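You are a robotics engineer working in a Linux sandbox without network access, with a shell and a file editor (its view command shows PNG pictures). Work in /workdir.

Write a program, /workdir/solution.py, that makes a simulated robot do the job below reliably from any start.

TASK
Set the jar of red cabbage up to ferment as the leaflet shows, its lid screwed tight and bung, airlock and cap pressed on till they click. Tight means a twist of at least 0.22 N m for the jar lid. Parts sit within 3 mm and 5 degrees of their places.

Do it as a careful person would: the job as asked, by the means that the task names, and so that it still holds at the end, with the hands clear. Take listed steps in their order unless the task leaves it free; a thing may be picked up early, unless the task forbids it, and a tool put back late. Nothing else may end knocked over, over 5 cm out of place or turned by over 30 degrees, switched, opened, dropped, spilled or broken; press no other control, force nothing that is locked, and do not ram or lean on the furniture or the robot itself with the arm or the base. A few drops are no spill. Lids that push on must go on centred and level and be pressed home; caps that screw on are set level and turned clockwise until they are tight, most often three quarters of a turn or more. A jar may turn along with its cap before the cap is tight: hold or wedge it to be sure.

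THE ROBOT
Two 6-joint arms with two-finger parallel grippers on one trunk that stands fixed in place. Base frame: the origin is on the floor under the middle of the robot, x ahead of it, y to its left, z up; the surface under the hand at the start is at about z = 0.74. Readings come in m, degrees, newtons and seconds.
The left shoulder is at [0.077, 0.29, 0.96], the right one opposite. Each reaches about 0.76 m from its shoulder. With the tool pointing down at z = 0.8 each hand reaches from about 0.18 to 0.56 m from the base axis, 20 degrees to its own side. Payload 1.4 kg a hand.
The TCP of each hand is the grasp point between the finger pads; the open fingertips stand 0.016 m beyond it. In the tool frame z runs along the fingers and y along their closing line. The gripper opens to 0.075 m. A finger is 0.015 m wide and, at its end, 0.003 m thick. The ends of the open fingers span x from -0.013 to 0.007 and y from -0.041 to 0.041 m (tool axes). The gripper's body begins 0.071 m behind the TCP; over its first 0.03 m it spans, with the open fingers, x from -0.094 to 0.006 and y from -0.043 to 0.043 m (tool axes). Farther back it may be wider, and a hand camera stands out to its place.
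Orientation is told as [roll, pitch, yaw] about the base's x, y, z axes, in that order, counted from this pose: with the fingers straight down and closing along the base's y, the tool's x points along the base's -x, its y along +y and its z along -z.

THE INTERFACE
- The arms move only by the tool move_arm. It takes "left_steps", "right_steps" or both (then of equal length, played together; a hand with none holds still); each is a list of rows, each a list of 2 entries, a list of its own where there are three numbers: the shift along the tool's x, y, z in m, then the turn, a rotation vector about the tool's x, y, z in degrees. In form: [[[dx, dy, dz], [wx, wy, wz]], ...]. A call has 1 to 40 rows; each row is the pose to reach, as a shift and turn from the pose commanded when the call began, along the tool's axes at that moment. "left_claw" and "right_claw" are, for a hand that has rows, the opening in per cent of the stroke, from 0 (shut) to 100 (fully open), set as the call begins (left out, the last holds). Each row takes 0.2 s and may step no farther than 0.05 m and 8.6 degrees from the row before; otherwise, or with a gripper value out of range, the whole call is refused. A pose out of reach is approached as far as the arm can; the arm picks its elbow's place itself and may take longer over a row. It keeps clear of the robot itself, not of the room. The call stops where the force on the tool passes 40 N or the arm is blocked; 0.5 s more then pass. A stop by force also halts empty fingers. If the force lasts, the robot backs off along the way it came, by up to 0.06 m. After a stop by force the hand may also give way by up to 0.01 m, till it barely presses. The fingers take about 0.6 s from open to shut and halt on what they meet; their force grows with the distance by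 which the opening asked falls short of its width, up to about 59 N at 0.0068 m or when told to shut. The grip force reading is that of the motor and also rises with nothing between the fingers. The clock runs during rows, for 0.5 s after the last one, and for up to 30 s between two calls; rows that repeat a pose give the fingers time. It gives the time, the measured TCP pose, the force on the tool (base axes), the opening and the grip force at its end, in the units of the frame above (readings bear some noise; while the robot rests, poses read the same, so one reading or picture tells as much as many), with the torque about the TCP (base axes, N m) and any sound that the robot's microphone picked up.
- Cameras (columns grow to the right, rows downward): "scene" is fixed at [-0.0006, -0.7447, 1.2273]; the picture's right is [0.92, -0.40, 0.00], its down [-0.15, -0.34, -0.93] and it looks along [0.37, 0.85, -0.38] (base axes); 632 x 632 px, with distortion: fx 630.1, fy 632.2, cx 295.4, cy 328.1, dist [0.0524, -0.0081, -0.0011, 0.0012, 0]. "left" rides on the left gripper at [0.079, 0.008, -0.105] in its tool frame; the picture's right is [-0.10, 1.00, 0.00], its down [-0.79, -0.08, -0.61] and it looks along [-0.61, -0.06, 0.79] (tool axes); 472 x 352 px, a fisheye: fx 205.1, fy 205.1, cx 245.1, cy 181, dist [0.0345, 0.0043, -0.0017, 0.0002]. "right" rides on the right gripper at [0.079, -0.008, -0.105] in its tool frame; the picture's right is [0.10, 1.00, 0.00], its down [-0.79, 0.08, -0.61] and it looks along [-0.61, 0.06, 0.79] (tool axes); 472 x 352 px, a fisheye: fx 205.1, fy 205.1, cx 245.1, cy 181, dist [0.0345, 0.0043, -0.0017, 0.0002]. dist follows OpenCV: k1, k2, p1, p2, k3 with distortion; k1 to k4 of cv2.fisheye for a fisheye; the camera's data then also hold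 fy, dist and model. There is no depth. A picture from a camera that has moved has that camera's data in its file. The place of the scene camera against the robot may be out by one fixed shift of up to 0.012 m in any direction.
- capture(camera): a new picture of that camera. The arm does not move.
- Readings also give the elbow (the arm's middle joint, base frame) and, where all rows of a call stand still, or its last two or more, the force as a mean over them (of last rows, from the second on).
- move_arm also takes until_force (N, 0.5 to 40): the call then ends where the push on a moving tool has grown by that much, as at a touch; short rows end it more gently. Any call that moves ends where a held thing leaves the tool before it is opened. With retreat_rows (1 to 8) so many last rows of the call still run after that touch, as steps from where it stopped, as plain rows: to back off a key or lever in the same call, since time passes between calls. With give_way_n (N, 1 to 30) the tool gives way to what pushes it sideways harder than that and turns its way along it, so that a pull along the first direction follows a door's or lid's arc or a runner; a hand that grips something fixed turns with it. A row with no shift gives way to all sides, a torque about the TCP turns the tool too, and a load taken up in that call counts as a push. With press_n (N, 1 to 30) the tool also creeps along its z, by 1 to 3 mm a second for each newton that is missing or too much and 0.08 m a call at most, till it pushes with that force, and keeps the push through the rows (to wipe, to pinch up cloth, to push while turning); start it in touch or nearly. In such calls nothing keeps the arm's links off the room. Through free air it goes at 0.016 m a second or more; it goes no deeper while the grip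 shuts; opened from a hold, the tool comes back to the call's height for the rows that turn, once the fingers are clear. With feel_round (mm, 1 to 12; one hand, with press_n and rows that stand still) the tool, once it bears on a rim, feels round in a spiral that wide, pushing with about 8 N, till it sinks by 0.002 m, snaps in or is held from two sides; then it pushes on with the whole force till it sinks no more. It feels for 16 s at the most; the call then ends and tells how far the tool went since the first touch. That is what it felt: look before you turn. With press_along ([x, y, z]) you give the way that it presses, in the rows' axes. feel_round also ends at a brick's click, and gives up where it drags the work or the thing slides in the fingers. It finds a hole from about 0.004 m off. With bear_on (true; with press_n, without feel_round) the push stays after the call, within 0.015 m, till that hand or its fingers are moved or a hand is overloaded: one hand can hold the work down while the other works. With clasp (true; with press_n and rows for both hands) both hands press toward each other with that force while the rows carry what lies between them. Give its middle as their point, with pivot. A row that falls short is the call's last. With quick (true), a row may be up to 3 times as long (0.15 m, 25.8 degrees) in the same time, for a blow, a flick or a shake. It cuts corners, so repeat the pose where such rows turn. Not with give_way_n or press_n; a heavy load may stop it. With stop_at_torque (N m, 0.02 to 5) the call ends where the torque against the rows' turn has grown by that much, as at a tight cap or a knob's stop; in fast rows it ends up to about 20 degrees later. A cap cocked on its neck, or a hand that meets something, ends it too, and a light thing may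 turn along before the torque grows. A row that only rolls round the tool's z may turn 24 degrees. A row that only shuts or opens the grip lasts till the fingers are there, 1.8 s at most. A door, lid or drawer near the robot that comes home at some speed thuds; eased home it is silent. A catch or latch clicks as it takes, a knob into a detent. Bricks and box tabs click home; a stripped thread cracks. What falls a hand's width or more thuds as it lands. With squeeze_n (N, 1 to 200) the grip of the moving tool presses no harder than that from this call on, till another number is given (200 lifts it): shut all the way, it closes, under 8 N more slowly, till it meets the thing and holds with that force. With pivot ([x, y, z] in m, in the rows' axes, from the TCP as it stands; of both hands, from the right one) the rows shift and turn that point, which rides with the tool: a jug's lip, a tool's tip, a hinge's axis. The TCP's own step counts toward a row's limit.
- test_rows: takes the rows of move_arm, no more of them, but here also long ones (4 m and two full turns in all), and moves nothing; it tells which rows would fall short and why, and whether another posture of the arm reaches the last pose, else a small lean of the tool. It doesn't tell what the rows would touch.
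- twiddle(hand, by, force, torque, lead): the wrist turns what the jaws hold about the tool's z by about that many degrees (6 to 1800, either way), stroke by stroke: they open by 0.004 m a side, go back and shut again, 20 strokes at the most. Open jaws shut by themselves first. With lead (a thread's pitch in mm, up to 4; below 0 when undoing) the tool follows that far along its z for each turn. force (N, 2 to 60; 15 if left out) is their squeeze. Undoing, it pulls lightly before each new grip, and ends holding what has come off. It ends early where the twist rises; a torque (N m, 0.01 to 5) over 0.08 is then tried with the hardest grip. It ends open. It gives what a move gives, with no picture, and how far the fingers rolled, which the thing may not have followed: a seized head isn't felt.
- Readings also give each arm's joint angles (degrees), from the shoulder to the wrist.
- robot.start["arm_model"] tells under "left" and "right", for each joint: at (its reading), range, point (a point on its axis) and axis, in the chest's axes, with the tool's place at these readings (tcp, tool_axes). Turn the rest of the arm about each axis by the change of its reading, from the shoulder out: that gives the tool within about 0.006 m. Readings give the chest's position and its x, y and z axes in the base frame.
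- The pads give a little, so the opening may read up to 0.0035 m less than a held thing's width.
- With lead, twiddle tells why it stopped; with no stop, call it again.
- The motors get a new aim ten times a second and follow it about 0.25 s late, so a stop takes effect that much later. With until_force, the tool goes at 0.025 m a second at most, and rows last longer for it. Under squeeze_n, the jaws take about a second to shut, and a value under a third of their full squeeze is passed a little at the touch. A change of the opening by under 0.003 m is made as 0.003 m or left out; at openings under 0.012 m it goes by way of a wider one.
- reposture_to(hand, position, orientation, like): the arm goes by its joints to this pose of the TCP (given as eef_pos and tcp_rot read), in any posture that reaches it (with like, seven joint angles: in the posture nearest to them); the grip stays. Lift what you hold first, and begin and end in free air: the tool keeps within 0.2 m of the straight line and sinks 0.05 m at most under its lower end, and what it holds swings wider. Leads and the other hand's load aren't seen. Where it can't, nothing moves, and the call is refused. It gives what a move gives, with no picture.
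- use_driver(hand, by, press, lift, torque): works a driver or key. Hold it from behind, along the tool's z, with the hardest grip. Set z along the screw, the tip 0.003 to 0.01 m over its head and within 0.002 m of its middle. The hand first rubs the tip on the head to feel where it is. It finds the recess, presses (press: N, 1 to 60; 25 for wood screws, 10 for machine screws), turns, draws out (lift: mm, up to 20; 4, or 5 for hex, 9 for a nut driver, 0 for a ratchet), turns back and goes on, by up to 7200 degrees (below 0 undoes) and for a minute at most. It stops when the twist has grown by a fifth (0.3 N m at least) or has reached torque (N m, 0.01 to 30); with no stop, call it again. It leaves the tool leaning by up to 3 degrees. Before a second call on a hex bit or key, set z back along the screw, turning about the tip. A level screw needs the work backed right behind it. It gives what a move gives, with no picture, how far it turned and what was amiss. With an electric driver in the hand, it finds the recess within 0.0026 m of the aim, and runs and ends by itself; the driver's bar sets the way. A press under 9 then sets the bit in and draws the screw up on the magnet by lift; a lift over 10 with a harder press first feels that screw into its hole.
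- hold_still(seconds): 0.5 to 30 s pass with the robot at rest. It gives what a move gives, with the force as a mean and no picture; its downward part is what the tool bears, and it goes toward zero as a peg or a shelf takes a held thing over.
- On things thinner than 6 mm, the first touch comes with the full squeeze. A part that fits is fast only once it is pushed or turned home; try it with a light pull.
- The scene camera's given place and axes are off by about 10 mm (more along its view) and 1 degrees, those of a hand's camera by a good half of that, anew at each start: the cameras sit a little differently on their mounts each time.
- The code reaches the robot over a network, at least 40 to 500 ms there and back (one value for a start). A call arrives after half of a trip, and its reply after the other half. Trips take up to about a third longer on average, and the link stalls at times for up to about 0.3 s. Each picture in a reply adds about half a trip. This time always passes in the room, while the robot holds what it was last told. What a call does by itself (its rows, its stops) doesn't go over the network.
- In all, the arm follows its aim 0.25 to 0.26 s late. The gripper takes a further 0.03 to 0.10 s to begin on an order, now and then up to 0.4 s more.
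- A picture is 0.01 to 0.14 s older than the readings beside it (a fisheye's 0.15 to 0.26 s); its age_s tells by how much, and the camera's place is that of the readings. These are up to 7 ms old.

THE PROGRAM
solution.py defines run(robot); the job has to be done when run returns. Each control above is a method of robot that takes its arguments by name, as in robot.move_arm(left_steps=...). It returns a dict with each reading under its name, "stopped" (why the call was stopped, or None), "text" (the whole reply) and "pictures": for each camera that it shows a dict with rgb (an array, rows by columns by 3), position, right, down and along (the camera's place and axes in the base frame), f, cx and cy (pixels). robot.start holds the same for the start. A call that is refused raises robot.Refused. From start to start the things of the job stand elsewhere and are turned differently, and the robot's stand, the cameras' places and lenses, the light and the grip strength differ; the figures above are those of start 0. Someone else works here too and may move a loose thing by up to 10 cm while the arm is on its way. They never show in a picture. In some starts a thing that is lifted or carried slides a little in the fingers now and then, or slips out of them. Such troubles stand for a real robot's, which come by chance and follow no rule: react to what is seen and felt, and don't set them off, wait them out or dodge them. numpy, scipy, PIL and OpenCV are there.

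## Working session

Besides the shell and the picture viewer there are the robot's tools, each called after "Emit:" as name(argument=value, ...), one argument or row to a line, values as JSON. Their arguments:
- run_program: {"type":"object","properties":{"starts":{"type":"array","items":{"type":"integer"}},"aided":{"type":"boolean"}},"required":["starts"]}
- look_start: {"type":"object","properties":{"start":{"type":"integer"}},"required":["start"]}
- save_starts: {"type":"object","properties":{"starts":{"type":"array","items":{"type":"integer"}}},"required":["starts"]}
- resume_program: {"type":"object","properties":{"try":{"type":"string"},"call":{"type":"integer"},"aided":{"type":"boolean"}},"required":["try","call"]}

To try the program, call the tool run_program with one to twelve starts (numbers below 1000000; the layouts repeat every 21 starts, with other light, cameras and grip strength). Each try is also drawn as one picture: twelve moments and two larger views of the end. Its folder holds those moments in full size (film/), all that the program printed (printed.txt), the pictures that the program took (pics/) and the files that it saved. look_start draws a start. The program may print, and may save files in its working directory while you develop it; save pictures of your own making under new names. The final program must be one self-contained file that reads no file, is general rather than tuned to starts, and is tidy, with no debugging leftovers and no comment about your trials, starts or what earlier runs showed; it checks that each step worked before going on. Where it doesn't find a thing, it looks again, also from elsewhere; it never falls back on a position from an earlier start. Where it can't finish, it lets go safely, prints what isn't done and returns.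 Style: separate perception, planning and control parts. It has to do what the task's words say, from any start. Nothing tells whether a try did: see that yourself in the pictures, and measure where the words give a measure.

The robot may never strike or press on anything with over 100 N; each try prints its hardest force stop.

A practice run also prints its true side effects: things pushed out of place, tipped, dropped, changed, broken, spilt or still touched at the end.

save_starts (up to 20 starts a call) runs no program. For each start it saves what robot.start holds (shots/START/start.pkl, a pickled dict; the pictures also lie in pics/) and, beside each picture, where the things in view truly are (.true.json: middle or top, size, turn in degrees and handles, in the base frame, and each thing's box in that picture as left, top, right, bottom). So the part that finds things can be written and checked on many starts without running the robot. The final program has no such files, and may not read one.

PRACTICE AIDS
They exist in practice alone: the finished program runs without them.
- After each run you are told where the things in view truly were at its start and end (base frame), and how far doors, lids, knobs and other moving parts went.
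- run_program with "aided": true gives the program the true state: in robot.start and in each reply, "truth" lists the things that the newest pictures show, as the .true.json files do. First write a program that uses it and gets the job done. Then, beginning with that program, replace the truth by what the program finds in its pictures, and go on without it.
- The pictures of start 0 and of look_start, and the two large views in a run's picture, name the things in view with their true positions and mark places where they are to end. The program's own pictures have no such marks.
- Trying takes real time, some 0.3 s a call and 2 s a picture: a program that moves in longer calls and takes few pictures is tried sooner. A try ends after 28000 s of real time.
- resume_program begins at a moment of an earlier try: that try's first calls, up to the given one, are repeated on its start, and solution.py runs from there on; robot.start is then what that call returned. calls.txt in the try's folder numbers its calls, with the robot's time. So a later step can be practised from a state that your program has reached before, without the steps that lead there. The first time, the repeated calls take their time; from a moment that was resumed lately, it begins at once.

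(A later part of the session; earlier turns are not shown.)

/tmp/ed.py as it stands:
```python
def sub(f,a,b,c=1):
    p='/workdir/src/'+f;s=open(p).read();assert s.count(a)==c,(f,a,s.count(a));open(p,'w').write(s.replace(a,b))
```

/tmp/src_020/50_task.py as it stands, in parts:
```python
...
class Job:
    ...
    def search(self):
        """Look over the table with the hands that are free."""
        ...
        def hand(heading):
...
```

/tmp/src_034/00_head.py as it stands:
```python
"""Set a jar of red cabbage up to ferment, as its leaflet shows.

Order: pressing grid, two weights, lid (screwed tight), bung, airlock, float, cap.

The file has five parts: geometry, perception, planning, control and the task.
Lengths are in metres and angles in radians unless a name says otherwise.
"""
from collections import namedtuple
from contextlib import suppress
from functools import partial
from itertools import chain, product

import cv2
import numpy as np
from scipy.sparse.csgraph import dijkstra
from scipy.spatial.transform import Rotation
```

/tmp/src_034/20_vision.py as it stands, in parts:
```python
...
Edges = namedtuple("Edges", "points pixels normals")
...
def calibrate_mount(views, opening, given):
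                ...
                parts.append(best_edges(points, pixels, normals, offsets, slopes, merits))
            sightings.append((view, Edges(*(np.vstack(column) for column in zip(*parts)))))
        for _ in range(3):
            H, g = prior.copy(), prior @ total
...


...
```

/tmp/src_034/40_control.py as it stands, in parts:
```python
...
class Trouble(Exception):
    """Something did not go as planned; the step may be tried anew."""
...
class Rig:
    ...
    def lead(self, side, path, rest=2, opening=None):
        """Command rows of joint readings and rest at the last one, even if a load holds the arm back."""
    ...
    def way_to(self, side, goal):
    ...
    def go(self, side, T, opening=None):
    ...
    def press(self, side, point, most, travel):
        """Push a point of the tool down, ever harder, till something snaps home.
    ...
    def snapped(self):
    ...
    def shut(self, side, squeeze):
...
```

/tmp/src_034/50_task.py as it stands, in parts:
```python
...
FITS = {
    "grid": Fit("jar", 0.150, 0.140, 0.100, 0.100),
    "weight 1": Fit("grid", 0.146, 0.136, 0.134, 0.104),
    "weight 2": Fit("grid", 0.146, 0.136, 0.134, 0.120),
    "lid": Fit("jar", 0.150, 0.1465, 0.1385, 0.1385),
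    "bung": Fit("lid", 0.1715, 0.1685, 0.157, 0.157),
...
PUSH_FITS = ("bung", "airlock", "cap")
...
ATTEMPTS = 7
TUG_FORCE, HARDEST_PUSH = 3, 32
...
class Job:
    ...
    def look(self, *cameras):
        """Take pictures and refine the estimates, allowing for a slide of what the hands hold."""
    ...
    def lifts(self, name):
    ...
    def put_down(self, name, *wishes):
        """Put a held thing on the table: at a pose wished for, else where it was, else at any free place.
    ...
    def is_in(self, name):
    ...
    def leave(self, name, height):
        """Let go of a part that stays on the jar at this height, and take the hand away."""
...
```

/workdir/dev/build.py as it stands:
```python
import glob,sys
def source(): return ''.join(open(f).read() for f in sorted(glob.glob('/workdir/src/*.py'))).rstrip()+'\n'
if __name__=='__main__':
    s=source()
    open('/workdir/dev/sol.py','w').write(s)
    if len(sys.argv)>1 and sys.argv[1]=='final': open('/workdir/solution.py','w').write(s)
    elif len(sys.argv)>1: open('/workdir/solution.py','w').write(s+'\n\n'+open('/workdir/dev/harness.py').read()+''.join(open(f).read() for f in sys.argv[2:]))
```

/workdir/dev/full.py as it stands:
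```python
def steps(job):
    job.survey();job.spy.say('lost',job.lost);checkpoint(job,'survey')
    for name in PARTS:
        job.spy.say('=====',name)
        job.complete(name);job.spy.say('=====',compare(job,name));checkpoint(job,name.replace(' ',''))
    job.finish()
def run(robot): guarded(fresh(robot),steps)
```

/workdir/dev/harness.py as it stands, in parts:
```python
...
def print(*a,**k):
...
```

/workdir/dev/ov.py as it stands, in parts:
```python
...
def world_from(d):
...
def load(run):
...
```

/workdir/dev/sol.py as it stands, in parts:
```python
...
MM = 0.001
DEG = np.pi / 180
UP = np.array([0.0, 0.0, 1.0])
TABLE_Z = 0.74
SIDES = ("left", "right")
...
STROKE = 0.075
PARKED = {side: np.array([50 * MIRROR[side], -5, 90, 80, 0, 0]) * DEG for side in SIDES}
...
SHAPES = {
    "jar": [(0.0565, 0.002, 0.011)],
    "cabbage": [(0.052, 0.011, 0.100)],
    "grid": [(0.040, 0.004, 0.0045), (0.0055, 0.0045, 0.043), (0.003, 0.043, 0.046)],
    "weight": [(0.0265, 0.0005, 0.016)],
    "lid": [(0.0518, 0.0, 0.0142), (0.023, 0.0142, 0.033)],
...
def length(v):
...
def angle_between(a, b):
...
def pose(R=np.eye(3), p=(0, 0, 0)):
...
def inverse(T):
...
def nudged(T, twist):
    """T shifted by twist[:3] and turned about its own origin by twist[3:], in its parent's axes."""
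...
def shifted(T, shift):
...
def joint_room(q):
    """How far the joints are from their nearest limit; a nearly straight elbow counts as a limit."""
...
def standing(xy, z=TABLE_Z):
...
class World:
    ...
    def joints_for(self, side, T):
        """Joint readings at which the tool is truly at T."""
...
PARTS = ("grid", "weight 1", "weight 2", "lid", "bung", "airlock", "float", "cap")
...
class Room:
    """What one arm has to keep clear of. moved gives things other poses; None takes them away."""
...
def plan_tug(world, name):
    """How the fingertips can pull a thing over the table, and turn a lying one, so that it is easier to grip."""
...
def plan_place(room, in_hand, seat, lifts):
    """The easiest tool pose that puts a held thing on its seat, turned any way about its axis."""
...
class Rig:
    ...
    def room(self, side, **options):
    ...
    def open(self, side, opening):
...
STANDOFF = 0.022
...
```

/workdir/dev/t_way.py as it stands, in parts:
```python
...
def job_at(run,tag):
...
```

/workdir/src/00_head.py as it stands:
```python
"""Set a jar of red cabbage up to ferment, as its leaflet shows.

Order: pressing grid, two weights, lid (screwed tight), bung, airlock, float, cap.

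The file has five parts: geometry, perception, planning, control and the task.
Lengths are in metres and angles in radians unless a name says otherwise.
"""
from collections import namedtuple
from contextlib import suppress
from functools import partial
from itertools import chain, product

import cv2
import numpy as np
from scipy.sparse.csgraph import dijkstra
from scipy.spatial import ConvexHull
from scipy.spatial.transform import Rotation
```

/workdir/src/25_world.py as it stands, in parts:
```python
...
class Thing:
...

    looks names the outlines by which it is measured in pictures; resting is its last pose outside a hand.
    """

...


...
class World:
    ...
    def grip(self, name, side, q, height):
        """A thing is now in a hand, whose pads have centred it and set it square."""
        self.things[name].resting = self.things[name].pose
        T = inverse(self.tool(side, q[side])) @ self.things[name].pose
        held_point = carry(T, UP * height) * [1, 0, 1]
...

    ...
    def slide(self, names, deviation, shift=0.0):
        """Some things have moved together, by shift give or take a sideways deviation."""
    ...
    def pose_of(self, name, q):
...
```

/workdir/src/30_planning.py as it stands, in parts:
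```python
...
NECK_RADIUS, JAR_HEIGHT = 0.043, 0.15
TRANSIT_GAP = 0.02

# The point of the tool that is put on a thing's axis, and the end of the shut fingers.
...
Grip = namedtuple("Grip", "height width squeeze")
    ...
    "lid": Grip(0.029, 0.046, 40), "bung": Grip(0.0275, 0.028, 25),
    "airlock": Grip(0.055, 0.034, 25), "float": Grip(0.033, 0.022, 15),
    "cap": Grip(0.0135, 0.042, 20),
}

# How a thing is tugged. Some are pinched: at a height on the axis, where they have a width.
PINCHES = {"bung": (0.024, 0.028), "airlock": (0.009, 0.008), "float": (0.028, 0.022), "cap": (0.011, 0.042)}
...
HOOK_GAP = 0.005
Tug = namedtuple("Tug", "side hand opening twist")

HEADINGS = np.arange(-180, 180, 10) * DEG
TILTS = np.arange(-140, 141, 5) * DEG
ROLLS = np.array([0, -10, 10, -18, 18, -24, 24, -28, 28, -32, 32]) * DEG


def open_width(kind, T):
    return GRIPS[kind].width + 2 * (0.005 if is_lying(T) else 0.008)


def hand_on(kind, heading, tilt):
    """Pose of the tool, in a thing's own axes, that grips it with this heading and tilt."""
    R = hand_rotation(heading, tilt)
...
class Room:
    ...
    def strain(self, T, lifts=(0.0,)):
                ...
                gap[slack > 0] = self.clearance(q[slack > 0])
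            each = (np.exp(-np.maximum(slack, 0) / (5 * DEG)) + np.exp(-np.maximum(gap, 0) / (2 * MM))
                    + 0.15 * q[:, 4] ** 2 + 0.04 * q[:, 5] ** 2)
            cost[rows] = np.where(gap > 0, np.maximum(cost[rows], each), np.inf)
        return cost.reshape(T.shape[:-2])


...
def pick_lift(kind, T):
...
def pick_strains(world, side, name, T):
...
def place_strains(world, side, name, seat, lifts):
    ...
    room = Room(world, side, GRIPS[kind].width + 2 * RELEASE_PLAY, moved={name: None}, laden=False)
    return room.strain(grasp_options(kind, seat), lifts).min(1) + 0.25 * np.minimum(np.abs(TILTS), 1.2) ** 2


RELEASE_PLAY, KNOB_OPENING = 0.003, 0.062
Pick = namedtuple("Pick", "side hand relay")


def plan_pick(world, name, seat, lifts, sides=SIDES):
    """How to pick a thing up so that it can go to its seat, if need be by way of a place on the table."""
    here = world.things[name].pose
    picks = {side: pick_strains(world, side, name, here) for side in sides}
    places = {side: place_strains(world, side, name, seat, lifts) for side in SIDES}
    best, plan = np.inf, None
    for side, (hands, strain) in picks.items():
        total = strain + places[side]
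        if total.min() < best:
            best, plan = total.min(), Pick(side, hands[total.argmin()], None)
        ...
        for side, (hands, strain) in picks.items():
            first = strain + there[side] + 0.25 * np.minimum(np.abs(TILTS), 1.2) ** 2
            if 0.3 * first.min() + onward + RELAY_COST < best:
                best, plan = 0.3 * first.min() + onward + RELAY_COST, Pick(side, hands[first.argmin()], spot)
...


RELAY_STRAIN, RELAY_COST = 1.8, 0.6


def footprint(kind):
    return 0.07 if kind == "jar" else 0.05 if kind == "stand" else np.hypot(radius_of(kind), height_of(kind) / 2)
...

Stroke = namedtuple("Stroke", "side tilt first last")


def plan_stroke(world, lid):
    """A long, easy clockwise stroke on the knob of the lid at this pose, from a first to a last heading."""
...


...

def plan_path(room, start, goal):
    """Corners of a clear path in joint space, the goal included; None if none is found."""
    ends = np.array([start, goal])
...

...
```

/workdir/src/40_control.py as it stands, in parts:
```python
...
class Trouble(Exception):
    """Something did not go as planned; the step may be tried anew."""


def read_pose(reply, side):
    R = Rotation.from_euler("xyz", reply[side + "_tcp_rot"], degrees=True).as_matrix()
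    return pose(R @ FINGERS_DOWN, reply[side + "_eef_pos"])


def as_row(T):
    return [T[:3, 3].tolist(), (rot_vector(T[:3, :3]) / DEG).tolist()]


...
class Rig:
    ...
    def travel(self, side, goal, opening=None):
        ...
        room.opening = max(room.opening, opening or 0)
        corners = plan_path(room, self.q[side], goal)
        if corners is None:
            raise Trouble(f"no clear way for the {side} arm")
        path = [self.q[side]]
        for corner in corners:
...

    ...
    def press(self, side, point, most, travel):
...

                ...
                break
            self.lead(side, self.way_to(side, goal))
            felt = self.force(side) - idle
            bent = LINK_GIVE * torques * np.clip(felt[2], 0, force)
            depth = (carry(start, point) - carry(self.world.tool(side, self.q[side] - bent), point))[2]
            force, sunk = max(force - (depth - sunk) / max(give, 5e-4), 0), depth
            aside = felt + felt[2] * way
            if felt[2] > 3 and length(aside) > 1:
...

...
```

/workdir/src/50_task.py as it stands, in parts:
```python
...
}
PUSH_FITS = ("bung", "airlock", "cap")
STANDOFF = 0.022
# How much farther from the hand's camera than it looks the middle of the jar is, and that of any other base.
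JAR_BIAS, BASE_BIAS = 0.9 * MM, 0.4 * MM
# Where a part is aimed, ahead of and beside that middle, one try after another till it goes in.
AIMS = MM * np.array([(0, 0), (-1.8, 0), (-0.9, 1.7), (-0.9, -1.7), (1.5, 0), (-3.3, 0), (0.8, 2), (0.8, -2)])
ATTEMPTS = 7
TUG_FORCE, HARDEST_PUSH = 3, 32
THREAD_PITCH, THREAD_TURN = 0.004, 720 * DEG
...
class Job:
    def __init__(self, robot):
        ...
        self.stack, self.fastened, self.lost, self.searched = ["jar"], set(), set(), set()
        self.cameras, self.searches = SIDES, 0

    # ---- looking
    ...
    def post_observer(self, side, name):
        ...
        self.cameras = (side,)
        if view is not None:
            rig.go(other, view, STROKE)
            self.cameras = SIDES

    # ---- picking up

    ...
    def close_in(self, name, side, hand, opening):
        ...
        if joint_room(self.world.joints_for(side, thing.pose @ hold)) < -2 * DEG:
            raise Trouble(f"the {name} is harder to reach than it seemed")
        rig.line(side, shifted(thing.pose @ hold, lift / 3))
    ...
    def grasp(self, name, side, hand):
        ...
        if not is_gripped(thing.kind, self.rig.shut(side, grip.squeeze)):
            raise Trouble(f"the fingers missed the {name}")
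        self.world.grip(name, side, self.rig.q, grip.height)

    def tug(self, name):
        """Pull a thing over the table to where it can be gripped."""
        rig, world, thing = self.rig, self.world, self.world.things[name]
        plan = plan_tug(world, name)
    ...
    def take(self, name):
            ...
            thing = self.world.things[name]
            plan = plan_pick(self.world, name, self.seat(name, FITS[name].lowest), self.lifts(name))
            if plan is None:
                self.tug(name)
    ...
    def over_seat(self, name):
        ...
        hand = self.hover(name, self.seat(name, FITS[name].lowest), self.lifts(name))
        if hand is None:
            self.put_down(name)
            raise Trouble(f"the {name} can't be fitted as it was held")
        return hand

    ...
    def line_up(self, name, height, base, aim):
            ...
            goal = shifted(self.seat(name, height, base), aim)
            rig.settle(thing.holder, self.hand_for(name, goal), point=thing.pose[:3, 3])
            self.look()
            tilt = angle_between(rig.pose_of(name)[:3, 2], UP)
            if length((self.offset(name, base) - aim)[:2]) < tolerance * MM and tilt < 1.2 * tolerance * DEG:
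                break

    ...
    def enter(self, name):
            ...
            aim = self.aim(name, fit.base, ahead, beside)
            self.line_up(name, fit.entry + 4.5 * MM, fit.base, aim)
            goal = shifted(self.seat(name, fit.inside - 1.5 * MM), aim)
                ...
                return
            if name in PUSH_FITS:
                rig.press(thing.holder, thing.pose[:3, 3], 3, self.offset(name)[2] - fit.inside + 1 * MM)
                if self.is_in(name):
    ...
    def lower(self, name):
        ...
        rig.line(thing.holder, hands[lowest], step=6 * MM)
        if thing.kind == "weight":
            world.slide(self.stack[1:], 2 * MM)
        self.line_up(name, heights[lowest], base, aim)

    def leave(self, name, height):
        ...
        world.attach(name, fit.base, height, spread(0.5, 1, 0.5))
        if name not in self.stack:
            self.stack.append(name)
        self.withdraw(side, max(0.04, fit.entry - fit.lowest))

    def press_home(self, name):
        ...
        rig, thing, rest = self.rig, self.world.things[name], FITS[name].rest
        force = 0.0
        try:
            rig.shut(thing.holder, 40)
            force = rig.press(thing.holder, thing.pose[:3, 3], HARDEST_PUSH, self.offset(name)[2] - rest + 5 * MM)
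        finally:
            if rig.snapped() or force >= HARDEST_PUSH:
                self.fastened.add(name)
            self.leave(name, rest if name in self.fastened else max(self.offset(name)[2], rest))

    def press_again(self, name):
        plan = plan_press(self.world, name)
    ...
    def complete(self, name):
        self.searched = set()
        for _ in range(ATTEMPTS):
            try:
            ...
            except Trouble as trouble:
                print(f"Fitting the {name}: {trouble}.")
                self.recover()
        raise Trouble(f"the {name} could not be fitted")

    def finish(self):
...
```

```bash
cd /workdir && python3 - <<'E'
import sys;sys.path.insert(0,'/tmp')
from ed import sub
# fix 2
sub('30_planning.py','''            each = (np.exp(-np.maximum(slack, 0) / (5 * DEG)) + np.exp(-np.maximum(gap, 0) / (2 * MM))
                    + 0.15 * q[:, 4] ** 2 + 0.04 * q[:, 5] ** 2)
''','''            slack, spare = np.maximum(slack, 0) / DEG, np.maximum(gap, 0) / MM
            each = (np.exp(-slack / 5) + 1.5 * np.exp(-slack / 1.5) + np.exp(-spare / 2)
                    + 0.15 * q[:, 4] ** 2 + 0.04 * q[:, 5] ** 2)
''')
sub('30_planning.py','''RELEASE_PLAY, KNOB_OPENING = 0.003, 0.062
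Pick = namedtuple("Pick", "side hand relay")


def plan_pick(world, name, seat, lifts, sides=SIDES):
    """How to pick a thing up so that it can go to its seat, if need be by way of a place on the table."""
    here = world.things[name].pose
    picks = {side: pick_strains(world, side, name, here) for side in sides}
    places = {side: place_strains(world, side, name, seat, lifts) for side in SIDES}
    best, plan = np.inf, None
    for side, (hands, strain) in picks.items():
        total = strain + places[side]
''','''def plan_pick(world, name, seat, lifts, handicaps):
    """How to pick a thing up so that it can go to its seat, if need be by way of a place on the table.

    handicaps holds an added strain for each arm that has proved awkward for this.
    """
    here = world.things[name].pose
    picks = {side: pick_strains(world, side, name, here) for side in SIDES}
    places = {side: place_strains(world, side, name, seat, lifts) + handicaps[side] for side in SIDES}
    best, plan = np.inf, None
    for side, (hands, strain) in picks.items():
        total = strain + places[side] + handicaps[side]
''')
sub('30_planning.py','''            first = strain + there[side] + 0.25 * np.minimum(np.abs(TILTS), 1.2) ** 2
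''','''            first = strain + there[side] + TILT_STRAINS + handicaps[side]
''')
sub('30_planning.py','''.min(1) + 0.25 * np.minimum(np.abs(TILTS), 1.2) ** 2
''','''.min(1) + TILT_STRAINS
''')
sub('30_planning.py','''

RELAY_STRAIN, RELAY_COST = 1.8, 0.6
''','')
sub('30_planning.py','''Tug = namedtuple("Tug", "side hand opening twist")

HEADINGS''','''
HEADINGS''')
sub('30_planning.py','''32]) * DEG

''','''32]) * DEG
TILT_STRAINS = 0.25 * np.minimum(np.abs(TILTS), 1.2) ** 2
RELAY_STRAIN, RELAY_COST = 1.8, 0.6

Pick = namedtuple("Pick", "side hand relay")
Tug = namedtuple("Tug", "side hand opening twist")
Stroke = namedtuple("Stroke", "side tilt first last")

''')
sub('30_planning.py','''Stroke = namedtuple("Stroke", "side tilt first last")


def plan_stroke''','''def plan_stroke''')
sub('30_planning.py','''    "cap": Grip(0.0135, 0.042, 20),
}
''','''    "cap": Grip(0.0135, 0.042, 20),
}
RELEASE_PLAY, KNOB_OPENING = 0.003, 0.062
''')
sub('30_planning.py','Grip(0.033, 0.022, 15)','Grip(0.035, 0.022, 15)')
# fix 3
sub('30_planning.py','TRANSIT_GAP = 0.02\n','WIDE_BERTH, NARROW_BERTH = 0.02, 0.008\n')
sub('30_planning.py','''def plan_path(room, start, goal):
    """Corners of a clear path in joint space, the goal included; None if none is found."""''','''def plan_path(room, start, goal, berth):
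    """Corners of a path in joint space, the goal included, that gives the room a berth; None if none is found."""''')
sub('30_planning.py','TRANSIT_GAP','berth',2)
sub('40_control.py','''        corners = plan_path(room, self.q[side], goal)
        if corners is None:
            raise Trouble(f"no clear way for the {side} arm")
''','''        corners = plan_path(room, self.q[side], goal, WIDE_BERTH) or plan_path(room, self.q[side], goal, NARROW_BERTH)
        if corners is None:
            raise Unreachable(side, f"no clear way for the {side} arm")
''')
sub('40_control.py','''may be tried anew."""

''','''may be tried anew."""


class Unreachable(Trouble):
    """An arm can't get somewhere, and hasn't set out."""

    def __init__(self, side, message):
        super().__init__(message)
        self.side = side

''')
sub('50_task.py','''            raise Trouble(f"the {name} is harder to reach than it seemed")''','''            raise Unreachable(side, f"the {name} is harder to reach than it seemed")''')
sub('50_task.py','''        if hand is None:
            self.put_down(name)
            raise Trouble(f"the {name} can't be fitted as it was held")''','''        if hand is None:
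            side = self.world.things[name].holder
            self.put_down(name)
            raise Unreachable(side, f"the {name} can't be fitted as it was held")''')
sub('50_task.py','''        if view is not None:
            rig.go(other, view, STROKE)
            self.cameras = SIDES
''','''        if view is not None:
            with suppress(Unreachable):
                rig.go(other, view, STROKE)
                self.cameras = SIDES
''')
sub('50_task.py','self.lifts(name))\n            if plan is None:','self.lifts(name), self.handicaps)\n            if plan is None:')
sub('50_task.py','''        self.cameras, self.searches = SIDES, 0
''','''        self.cameras, self.searches, self.handicaps = SIDES, 0, Counter()
''')
sub('50_task.py','''        self.searched = set()
        for _ in range(ATTEMPTS):''','''        self.searched, self.handicaps = set(), Counter()
        for _ in range(ATTEMPTS):''')
sub('50_task.py','''                print(f"Fitting the {name}: {trouble}.")
''','''                print(f"Fitting the {name}: {trouble}.")
                if isinstance(trouble, Unreachable):
                    self.handicaps[trouble.side] += 0.7
''')
sub('00_head.py','import namedtuple','import Counter, namedtuple')
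# fix 4
sub('50_task.py','''# Where a part is aimed, ahead of and beside that middle, one try after another till it goes in.
AIMS = MM * np.array([(0, 0), (-1.8, 0), (-0.9, 1.7), (-0.9, -1.7), (1.5, 0), (-3.3, 0), (0.8, 2), (0.8, -2)])
''','''# Where a part is aimed, ahead of and beside that middle, one try after another till it goes in.
# Most are short of it, since the soft wrist lets a part slide ahead once it touches.
AIMS = MM * np.array([(-0.7, 0), (-2, 0), (-1.2, 1.7), (-1.2, -1.7), (1, 0), (-3.5, 0), (0.5, 2), (0.5, -2)])
''')
sub('50_task.py','''        self.look()
        return self.offset(name)[2] < (FITS[name].entry + FITS[name].inside) / 2 + 0.3 * MM
''','''        """Look whether a held part has gone into its place all round."""
        self.look()
        offset, tilt = self.offset(name), angle_between(self.rig.pose_of(name)[:3, 2], UP)
        high_side = offset[2] + SHAPES[self.world.things[name].kind][0][0] * max(tilt - 3 * DEG, 0)
        return length(offset[:2]) < 6 * MM and high_side < (FITS[name].entry + FITS[name].inside) / 2 + 0.3 * MM
''')
sub('50_task.py','''            if name in PUSH_FITS:
                rig.press(thing.holder, thing.pose[:3, 3], 3,''','''            if name in TIGHT_AT_ENTRY:
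                rig.press(thing.holder, thing.pose[:3, 3], 3,''')
sub('50_task.py','''PUSH_FITS = ("bung", "airlock", "cap")
''','''PUSH_FITS, TIGHT_AT_ENTRY = ("bung", "airlock", "cap"), ("bung", "airlock")
''')
sub('50_task.py','''        force = 0.0
        try:
            rig.shut(thing.holder, 40)
            force = rig.press(thing.holder, thing.pose[:3, 3], HARDEST_PUSH, self.offset(name)[2] - rest + 5 * MM)
        finally:
            if rig.snapped() or force >= HARDEST_PUSH:
                self.fastened.add(name)
            self.leave(name, rest if name in self.fastened else max(self.offset(name)[2], rest))
''','''        rig.shut(thing.holder, 40)
        force = rig.press(thing.holder, thing.pose[:3, 3], HARDEST_PUSH, self.offset(name)[2] - rest + 5 * MM)
        if not rig.snapped() and not self.is_in(name):
            raise Trouble(f"the {name} has slipped off its seat")
        if rig.snapped() or force >= HARDEST_PUSH:
            self.fastened.add(name)
        self.leave(name, rest if name in self.fastened else max(self.offset(name)[2], rest))
''')
sub('40_control.py','''            self.lead(side, self.way_to(side, goal))
            felt = self.force(side) - idle
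''','''            try:
                self.lead(side, self.way_to(side, goal))
            except Trouble:
                break
            felt = self.force(side) - idle
''')
sub('50_task.py','''            raise Trouble(f"the fingers missed the {name}")
        self.world.grip''','''            raise Trouble(f"the fingers missed the {name}")
        if name in self.stack:
            self.stack.remove(name)
        else:
            thing.resting = thing.pose
        self.world.grip''')
sub('25_world.py','''        self.things[name].resting = self.things[name].pose
''','')
sub('25_world.py','resting is its last pose outside a hand','resting is where it was picked from')
sub('50_task.py','''        if name not in self.stack:
            self.stack.append(name)
''','''        self.stack.append(name)
''')
# fix 5
sub('50_task.py','''        if thing.kind == "weight":
            world.slide(self.stack[1:], 2 * MM)
        self.line_up''','''        self.line_up''')
sub('50_task.py','''point=thing.pose[:3, 3])
            self.look()
''','''point=thing.pose[:3, 3])
            if thing.kind == "weight" and height < FITS[name].entry:
                self.world.slide(self.stack[1:], 1.5 * MM)
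            self.look()
''')
E
python3 dev/build.py; python3 dev/unused.py; grep -n "RuntimeWarning" -A2 -r runs/034_start52/printed.txt; grep -n "stopped\|STOP" runs/03[34]*/trace.txt runs/028*/trace.txt | cut -c1-260 | head -30
```

```text
unused ['_', 'run']
2249 lines
1:solution.py:495: RuntimeWarning: Mean of empty slice.
2-  heights = edges.points[:, 2] - edges.points[:, 2].mean()
3:
numpy/_core/_methods.py:144: RuntimeWarning: invalid value encountered in scalar divide
4-  ret = ret.dtype.type(ret / rcount)
5:
numpy/_core/_methods.py:222: RuntimeWarning: Degrees of freedom <= 0 for slice
6-  ret = _var(a, axis=axis, dtype=dtype, out=out, ddof=ddof,
7:
numpy/_core/_methods.py:180: RuntimeWarning: invalid value encountered in divide
8-  arrmean = um.true_divide(arrmean, div, out=arrmean,
9:
numpy/_core/_methods.py:214: RuntimeWarning: invalid value encountered in scalar divide
10-  ret = ret.dtype.type(ret / rcount)
runs/033_start0/trace.txt:812:#572 t1024 move l n7 d[ -0.4   1.  -51.6]  -> p[372.2  24.5 815.3] F[-0.2  0.1 -0.7] M[-0.02, -0.01, 0.01] w21.1 g0 STOP stopped in row 7 (left hand): the held thing left the tool; the commanded pose is now the measured one {'stop
runs/033_start0/trace.txt:813:!! Fitting the airlock: the left arm was stopped: stopped in row 7 (left hand): the held thing left the tool; the commanded pose is now the measured one.
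runs/028_start0/trace.txt:90:#61 t108 move l n6 d[-16.2  -0.9 -33. ]  -> p[340.8 291.3 796.8] F[-0.2  0.2 -1.3] M[0.01, -0.04, -0.02] w37.1 g0 STOP stopped in row 6 (left hand): the held thing left the tool; the commanded pose is now the measured one {'stopped
runs/028_start0/trace.txt:91:!! Fitting the weight 1: the left arm was stopped: stopped in row 6 (left hand): the held thing left the tool; the commanded pose is now the measured one.
runs/028_start0/trace.txt:178:#121 t208 move l n6 d[-15.4  -1.3 -33.5]  -> p[532.4 237.7 797.3] F[-0.4  0.2 -1. ] M[0.0, -0.03, 0.04] w38.3 g0 STOP stopped in row 6 (left hand): the held thing left the tool; the commanded pose is now the measured one {'stopped
runs/028_start0/trace.txt:179:!! Fitting the weight 2: the left arm was stopped: stopped in row 6 (left hand): the held thing left the tool; the commanded pose is now the measured one.
runs/028_start11/trace.txt:107:#72 t122 move l n6 d[-13.9   1.5 -33.6]  -> p[434.1 335.4 795.1] F[-0.9 -0.3 -0.3] M[0.03, 0.02, -0.01] w35.1 g0 STOP stopped in row 6 (left hand): the held thing left the tool; the commanded pose is now the measured one {'stoppe
runs/028_start11/trace.txt:108:!! Fitting the weight 1: the left arm was stopped: stopped in row 6 (left hand): the held thing left the tool; the commanded pose is now the measured one.
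runs/028_start9/trace.txt:497:#358 t602 move l n3 d[0. 0. 0.] {'squeeze_n': 25, 'left_claw': 0.0} -> p[ 332.1 -193.5  770.8] F[ 0.3 -0.2  0.2] M[0.0, -0.03, -0.05] w0.0 g29 STOP stopped in row 3 (left hand): the held thing left the tool; the commanded pose is 
runs/028_start9/trace.txt:498:!! Fitting the bung: the left arm was stopped: stopped in row 3 (left hand): the held thing left the tool; the commanded pose is now the measured one.
```

```bash
cd /workdir && python3 - <<'E'
import sys;sys.path.insert(0,'/tmp')
from ed import sub
sub('20_vision.py','''            sightings.append((view, Edges(*(np.vstack(column) for column in zip(*parts)))))
''','''            if any(len(part.points) for part in parts):
                sightings.append((view, Edges(*(np.vstack(column) for column in zip(*parts)))))
''')
E
python3 dev/build.py; cat > dev/t_plan2.py <<'E'
import sys,glob,re,time;sys.path.insert(0,'/workdir/dev')
from ov import *
def upgrade(w):
    if getattr(w,'table_borders',None) is None: w.table_borders=ConvexHull([t.pose[:2,3] for t in w.things.values()]).equations
    return w
if __name__=='__main__':
    L={}
    for f in sorted(glob.glob('/workdir/runs/*/state_survey.pkl')): L[int(re.search(r'start(\d+)',f).group(1))%21]=f
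    for k in (list(map(int,sys.argv[1:])) or sorted(L)):
        w=upgrade(world_from(pickle.load(open(L[k],'rb'))['world']));out=[];t0=time.time()
        for n in PARTS:
            f=FITS[n];seat=standing(w.things['jar'].pose[:2,3],TABLE_Z+f.lowest);lifts=np.linspace(0,f.entry+STANDOFF-f.lowest,3);s=n[:3]
            for _ in range(4):
                p=plan_pick(w,n,seat,lifts,Counter())
                if p is None:
                    d=plan_tug(w,n);s+=' TUG' if d else ' NOTUG'
                    if not d: break
                    w.things[n].pose=nudged(d.hand,d.twist)@inverse(d.hand)@w.things[n].pose;continue
                q=w.joints_for(p.side,p.hand)
                s+=' %s%.0f/%.0f'%(p.side[0],angle_between(p.hand[:3,2],-w.things[n].pose[:3,2])/DEG,joint_room(q)/DEG)
                if p.relay is None:
                    h=plan_place(Room(w,p.side,0.05,moved={n:None},laden=False),inverse(p.hand)@w.things[n].pose,seat,lifts)
                    s+='/%.0f'%(min(joint_room(w.joints_for(p.side,shifted(h,UP*l))) for l in lifts)/DEG) if h is not None else '/X';break
                s+=' R(%.2f,%.2f)'%tuple(p.relay[:2,3]);w.things[n].pose=p.relay
            out.append(s);w.things[n].pose=standing(w.things['jar'].pose[:2,3],TABLE_Z+f.rest)
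        print(k,'|'.join(out),'%.0fs'%(time.time()-t0),flush=True)
E
python3 dev/t_plan2.py 0 1 2 3 4 5 6 7 8 9 10 > /tmp/a.txt 2>&1 & python3 dev/t_plan2.py 11 12 13 14 15 16 17 18 19 20 > /tmp/b.txt 2>&1; wait; cat /tmp/a.txt /tmp/b.txt
```

```text
0 gri l30/24/21|wei l25/26/19|wei l25/34/19|lid l30/38/22|bun r40/29/14|air l90/27/19|flo l40/20/19|cap l35/28/16 2s
1 gri l30/23/20|wei l25/27/18|wei r45/7/21|lid l50/10/38|bun l25/45/12|air r55/42/4|flo l55/19/32|cap l35/23/15 2s
2 gri l45/21/20|wei l40/41/17|wei l40/45/17|lid l45/43/21|bun l40/34/12|air l90/21/26|flo l55/35/19|cap l50/12/16 2s
3 gri l45/25/17|wei l40/47/14|wei l40/45/14|lid l45/41/18|bun l45/32/16|air r100/27/29|flo l55/31/17|cap l50/23/14 1s
4 gri l50/30/18|wei l45/45/15|wei l45/46/15|lid l50/17/19|bun r50/47/16|air r100/13/13|flo r55/35/11|cap r50/15/6 1s
5 gri l40/37/21|wei l35/45/19|wei l35/32/19|lid l35/38/17|bun r45/38/12|air r115/14 R(0.45,-0.25) r95/25/19|flo l50/28/20|cap l45/45/18 4s
6 gri l55/30/X|wei r30/22/29|wei l50/48/2|lid l55/37/9|bun r20/47/14|air r85/14/31|flo r50/18/33|cap r30/22/17 2s
7 gri l30/40/21|wei l25/35/18|wei l25/35/18|lid l30/48/21|bun l30/23/19|air r100/37/27|flo l40/32/18|cap l35/40/16 2s
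8 gri l45/38/13|wei l45/27/16|wei l45/35/16|lid l50/24/20|bun r35/19/44|air l95/20/21|flo r25/44/19|cap r20/22/17 2s
9 gri l40/32/16|wei l40/29/16|wei l40/34/16|lid l45/48/24|bun l40/35/16|air l95/17/18|flo l50/41/17|cap l45/42/14 2s
10 gri l45/33/21|wei r35/49/16|wei l40/38/18|lid l40/47/16|bun r40/48/18|air r90/18/28|flo r55/48/24|cap r40/9/7 1s
11 gri l30/22/18|wei l25/48/15|wei l25/25/15|lid l30/48/19|bun l30/48/16|air l90/22/22|flo l40/19/15|cap l45/19/24 2s
12 gri l30/48/19|wei l30/43/22|wei l35/17/27|lid l30/38/20|bun l30/49/17|air r140/8 R(0.38,0.17) l90/30/23|flo l50/16/27|cap l35/28/14 4s
13 gri l15/26/27|wei r30/14/29|wei TUG l45/19/45|lid l50/14/42|bun r20/36/14|air l40/17/21|flo l30/24/26|cap r30/38/17 4s
14 gri l40/45/17|wei l45/17/25|wei l35/23/14|lid l40/41/18|bun l40/49/15|air r100/28/15|flo l50/39/16|cap l45/29/13 1s
15 gri l20/28/16|wei l20/47/20|wei l25/22/25|lid l25/44/23|bun l40/13/34|air l40/44/14|flo l35/38/18|cap l30/49/16 2s
16 gri l40/22/18|wei l35/35/14|wei l45/12/25|lid l40/38/18|bun l40/49/16|air r95/21/29|flo l50/48/16|cap l45/32/13 2s
17 gri TUG l50/13/X|wei l35/9/41|wei l40/14/45|lid l55/3/40|bun l10/29/13|air l40/30/20|flo l25/49/18|cap l20/50/15 2s
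18 gri l30/25/25|wei l20/37/17|wei l20/30/17|lid l25/50/20|bun r45/10/13|air l40/19/15|flo l40/30/22|cap l30/32/14 2s
19 gri l25/47/18|wei l20/29/15|wei l35/18/30|lid l25/45/19|bun l25/38/16|air l40/42/14|flo l45/20/26|cap l35/28/19 2s
20 gri l20/32/21|wei l50/9/46|wei l35/31 R(0.27,0.14) r15/24/22|lid l35/22/19|bun l15/45/13|air r40/47/19|flo r30/21/20|cap l25/21/16 4s
```

```bash
cd /workdir && sed -i 's/RELAY_STRAIN, RELAY_COST = 1.8, 0.6/RELAY_STRAIN, RELAY_COST = 1.4, 0.6/' src/30_planning.py && python3 dev/build.py && (python3 dev/t_plan2.py 0 1 2 3 4 5 6 7 8 9 10 > /tmp/a2.txt 2>&1 & python3 dev/t_plan2.py 11 12 13 14 15 16 17 18 19 20 > /tmp/b2.txt 2>&1; wait); cat /tmp/a.txt /tmp/b.txt | sed 's/ [0-9]*s$//' > /tmp/x1; cat /tmp/a2.txt /tmp/b2.txt | sed 's/ [0-9]*s$//' > /tmp/x2; diff /tmp/x1 /tmp/x2; cat > /tmp/t.py <<'E'
import sys,time;sys.path.insert(0,'/workdir/dev')
from t_way import *
from t_plan2 import upgrade
job=job_at('034_start57','lid');w=upgrade(job.world);rig=job.rig;name='bung'
seat=job.seat(name,FITS[name].lowest)
plan=plan_pick(w,name,seat,job.lifts(name),Counter());print(plan.side,plan.relay)
rig.q['right']=PARKED['right'];room=rig.room('left');room.opening=max(room.opening,open_width('bung',w.things[name].pose))
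goal=w.joints_for('left',shifted(plan.hand,UP*pick_lift('bung',w.things[name].pose)))
for b in (WIDE_BERTH,NARROW_BERTH):
    t=time.time();p=plan_path(room,rig.q['left'],goal,b);print(p and np.array(p)/DEG,time.time()-t)
E
python3 /tmp/t.py
```

```text
2c2
< 1 gri l30/23/20|wei l25/27/18|wei r45/7/21|lid l50/10/38|bun l25/45/12|air r55/42/4|flo l55/19/32|cap l35/23/15
---
> 1 gri l30/23/20|wei l25/27/18|wei r45/7/21|lid l50/10/38|bun l25/45/12|air r80/39 R(0.37,0.07) l90/23/21|flo l55/19/32|cap l35/23/15
7c7
< 6 gri l55/30/X|wei r30/22/29|wei l50/48/2|lid l55/37/9|bun r20/47/14|air r85/14/31|flo r50/18/33|cap r30/22/17
---
> 6 gri l55/30/X|wei r30/22/29|wei l10/19 R(0.45,0.05) r20/17/20|lid l55/37/9|bun r20/47/14|air r85/14/31|flo r50/18/33|cap r30/22/17
11c11
< 10 gri l45/33/21|wei r35/49/16|wei l40/38/18|lid l40/47/16|bun r40/48/18|air r90/18/28|flo r55/48/24|cap r40/9/7
---
> 10 gri l45/33/21|wei r35/49/16|wei l40/38/18|lid l40/47/16|bun r40/48/18|air r90/18/28|flo r55/48/24|cap r40/9 R(0.42,-0.07) r45/45/15
left None
None 1.1240437030792236
[[-16.06  50.87  45.89  47.65   1.6   33.76]
 [-24.49  64.41  51.08  27.85  -3.46  -5.59]] 0.04273343086242676
```

```bash
cd /workdir && python3 dev/build.py dev dev/full.py && python3 dev/unused.py
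```

```text
unused ['_', 'run']
2250 lines
```

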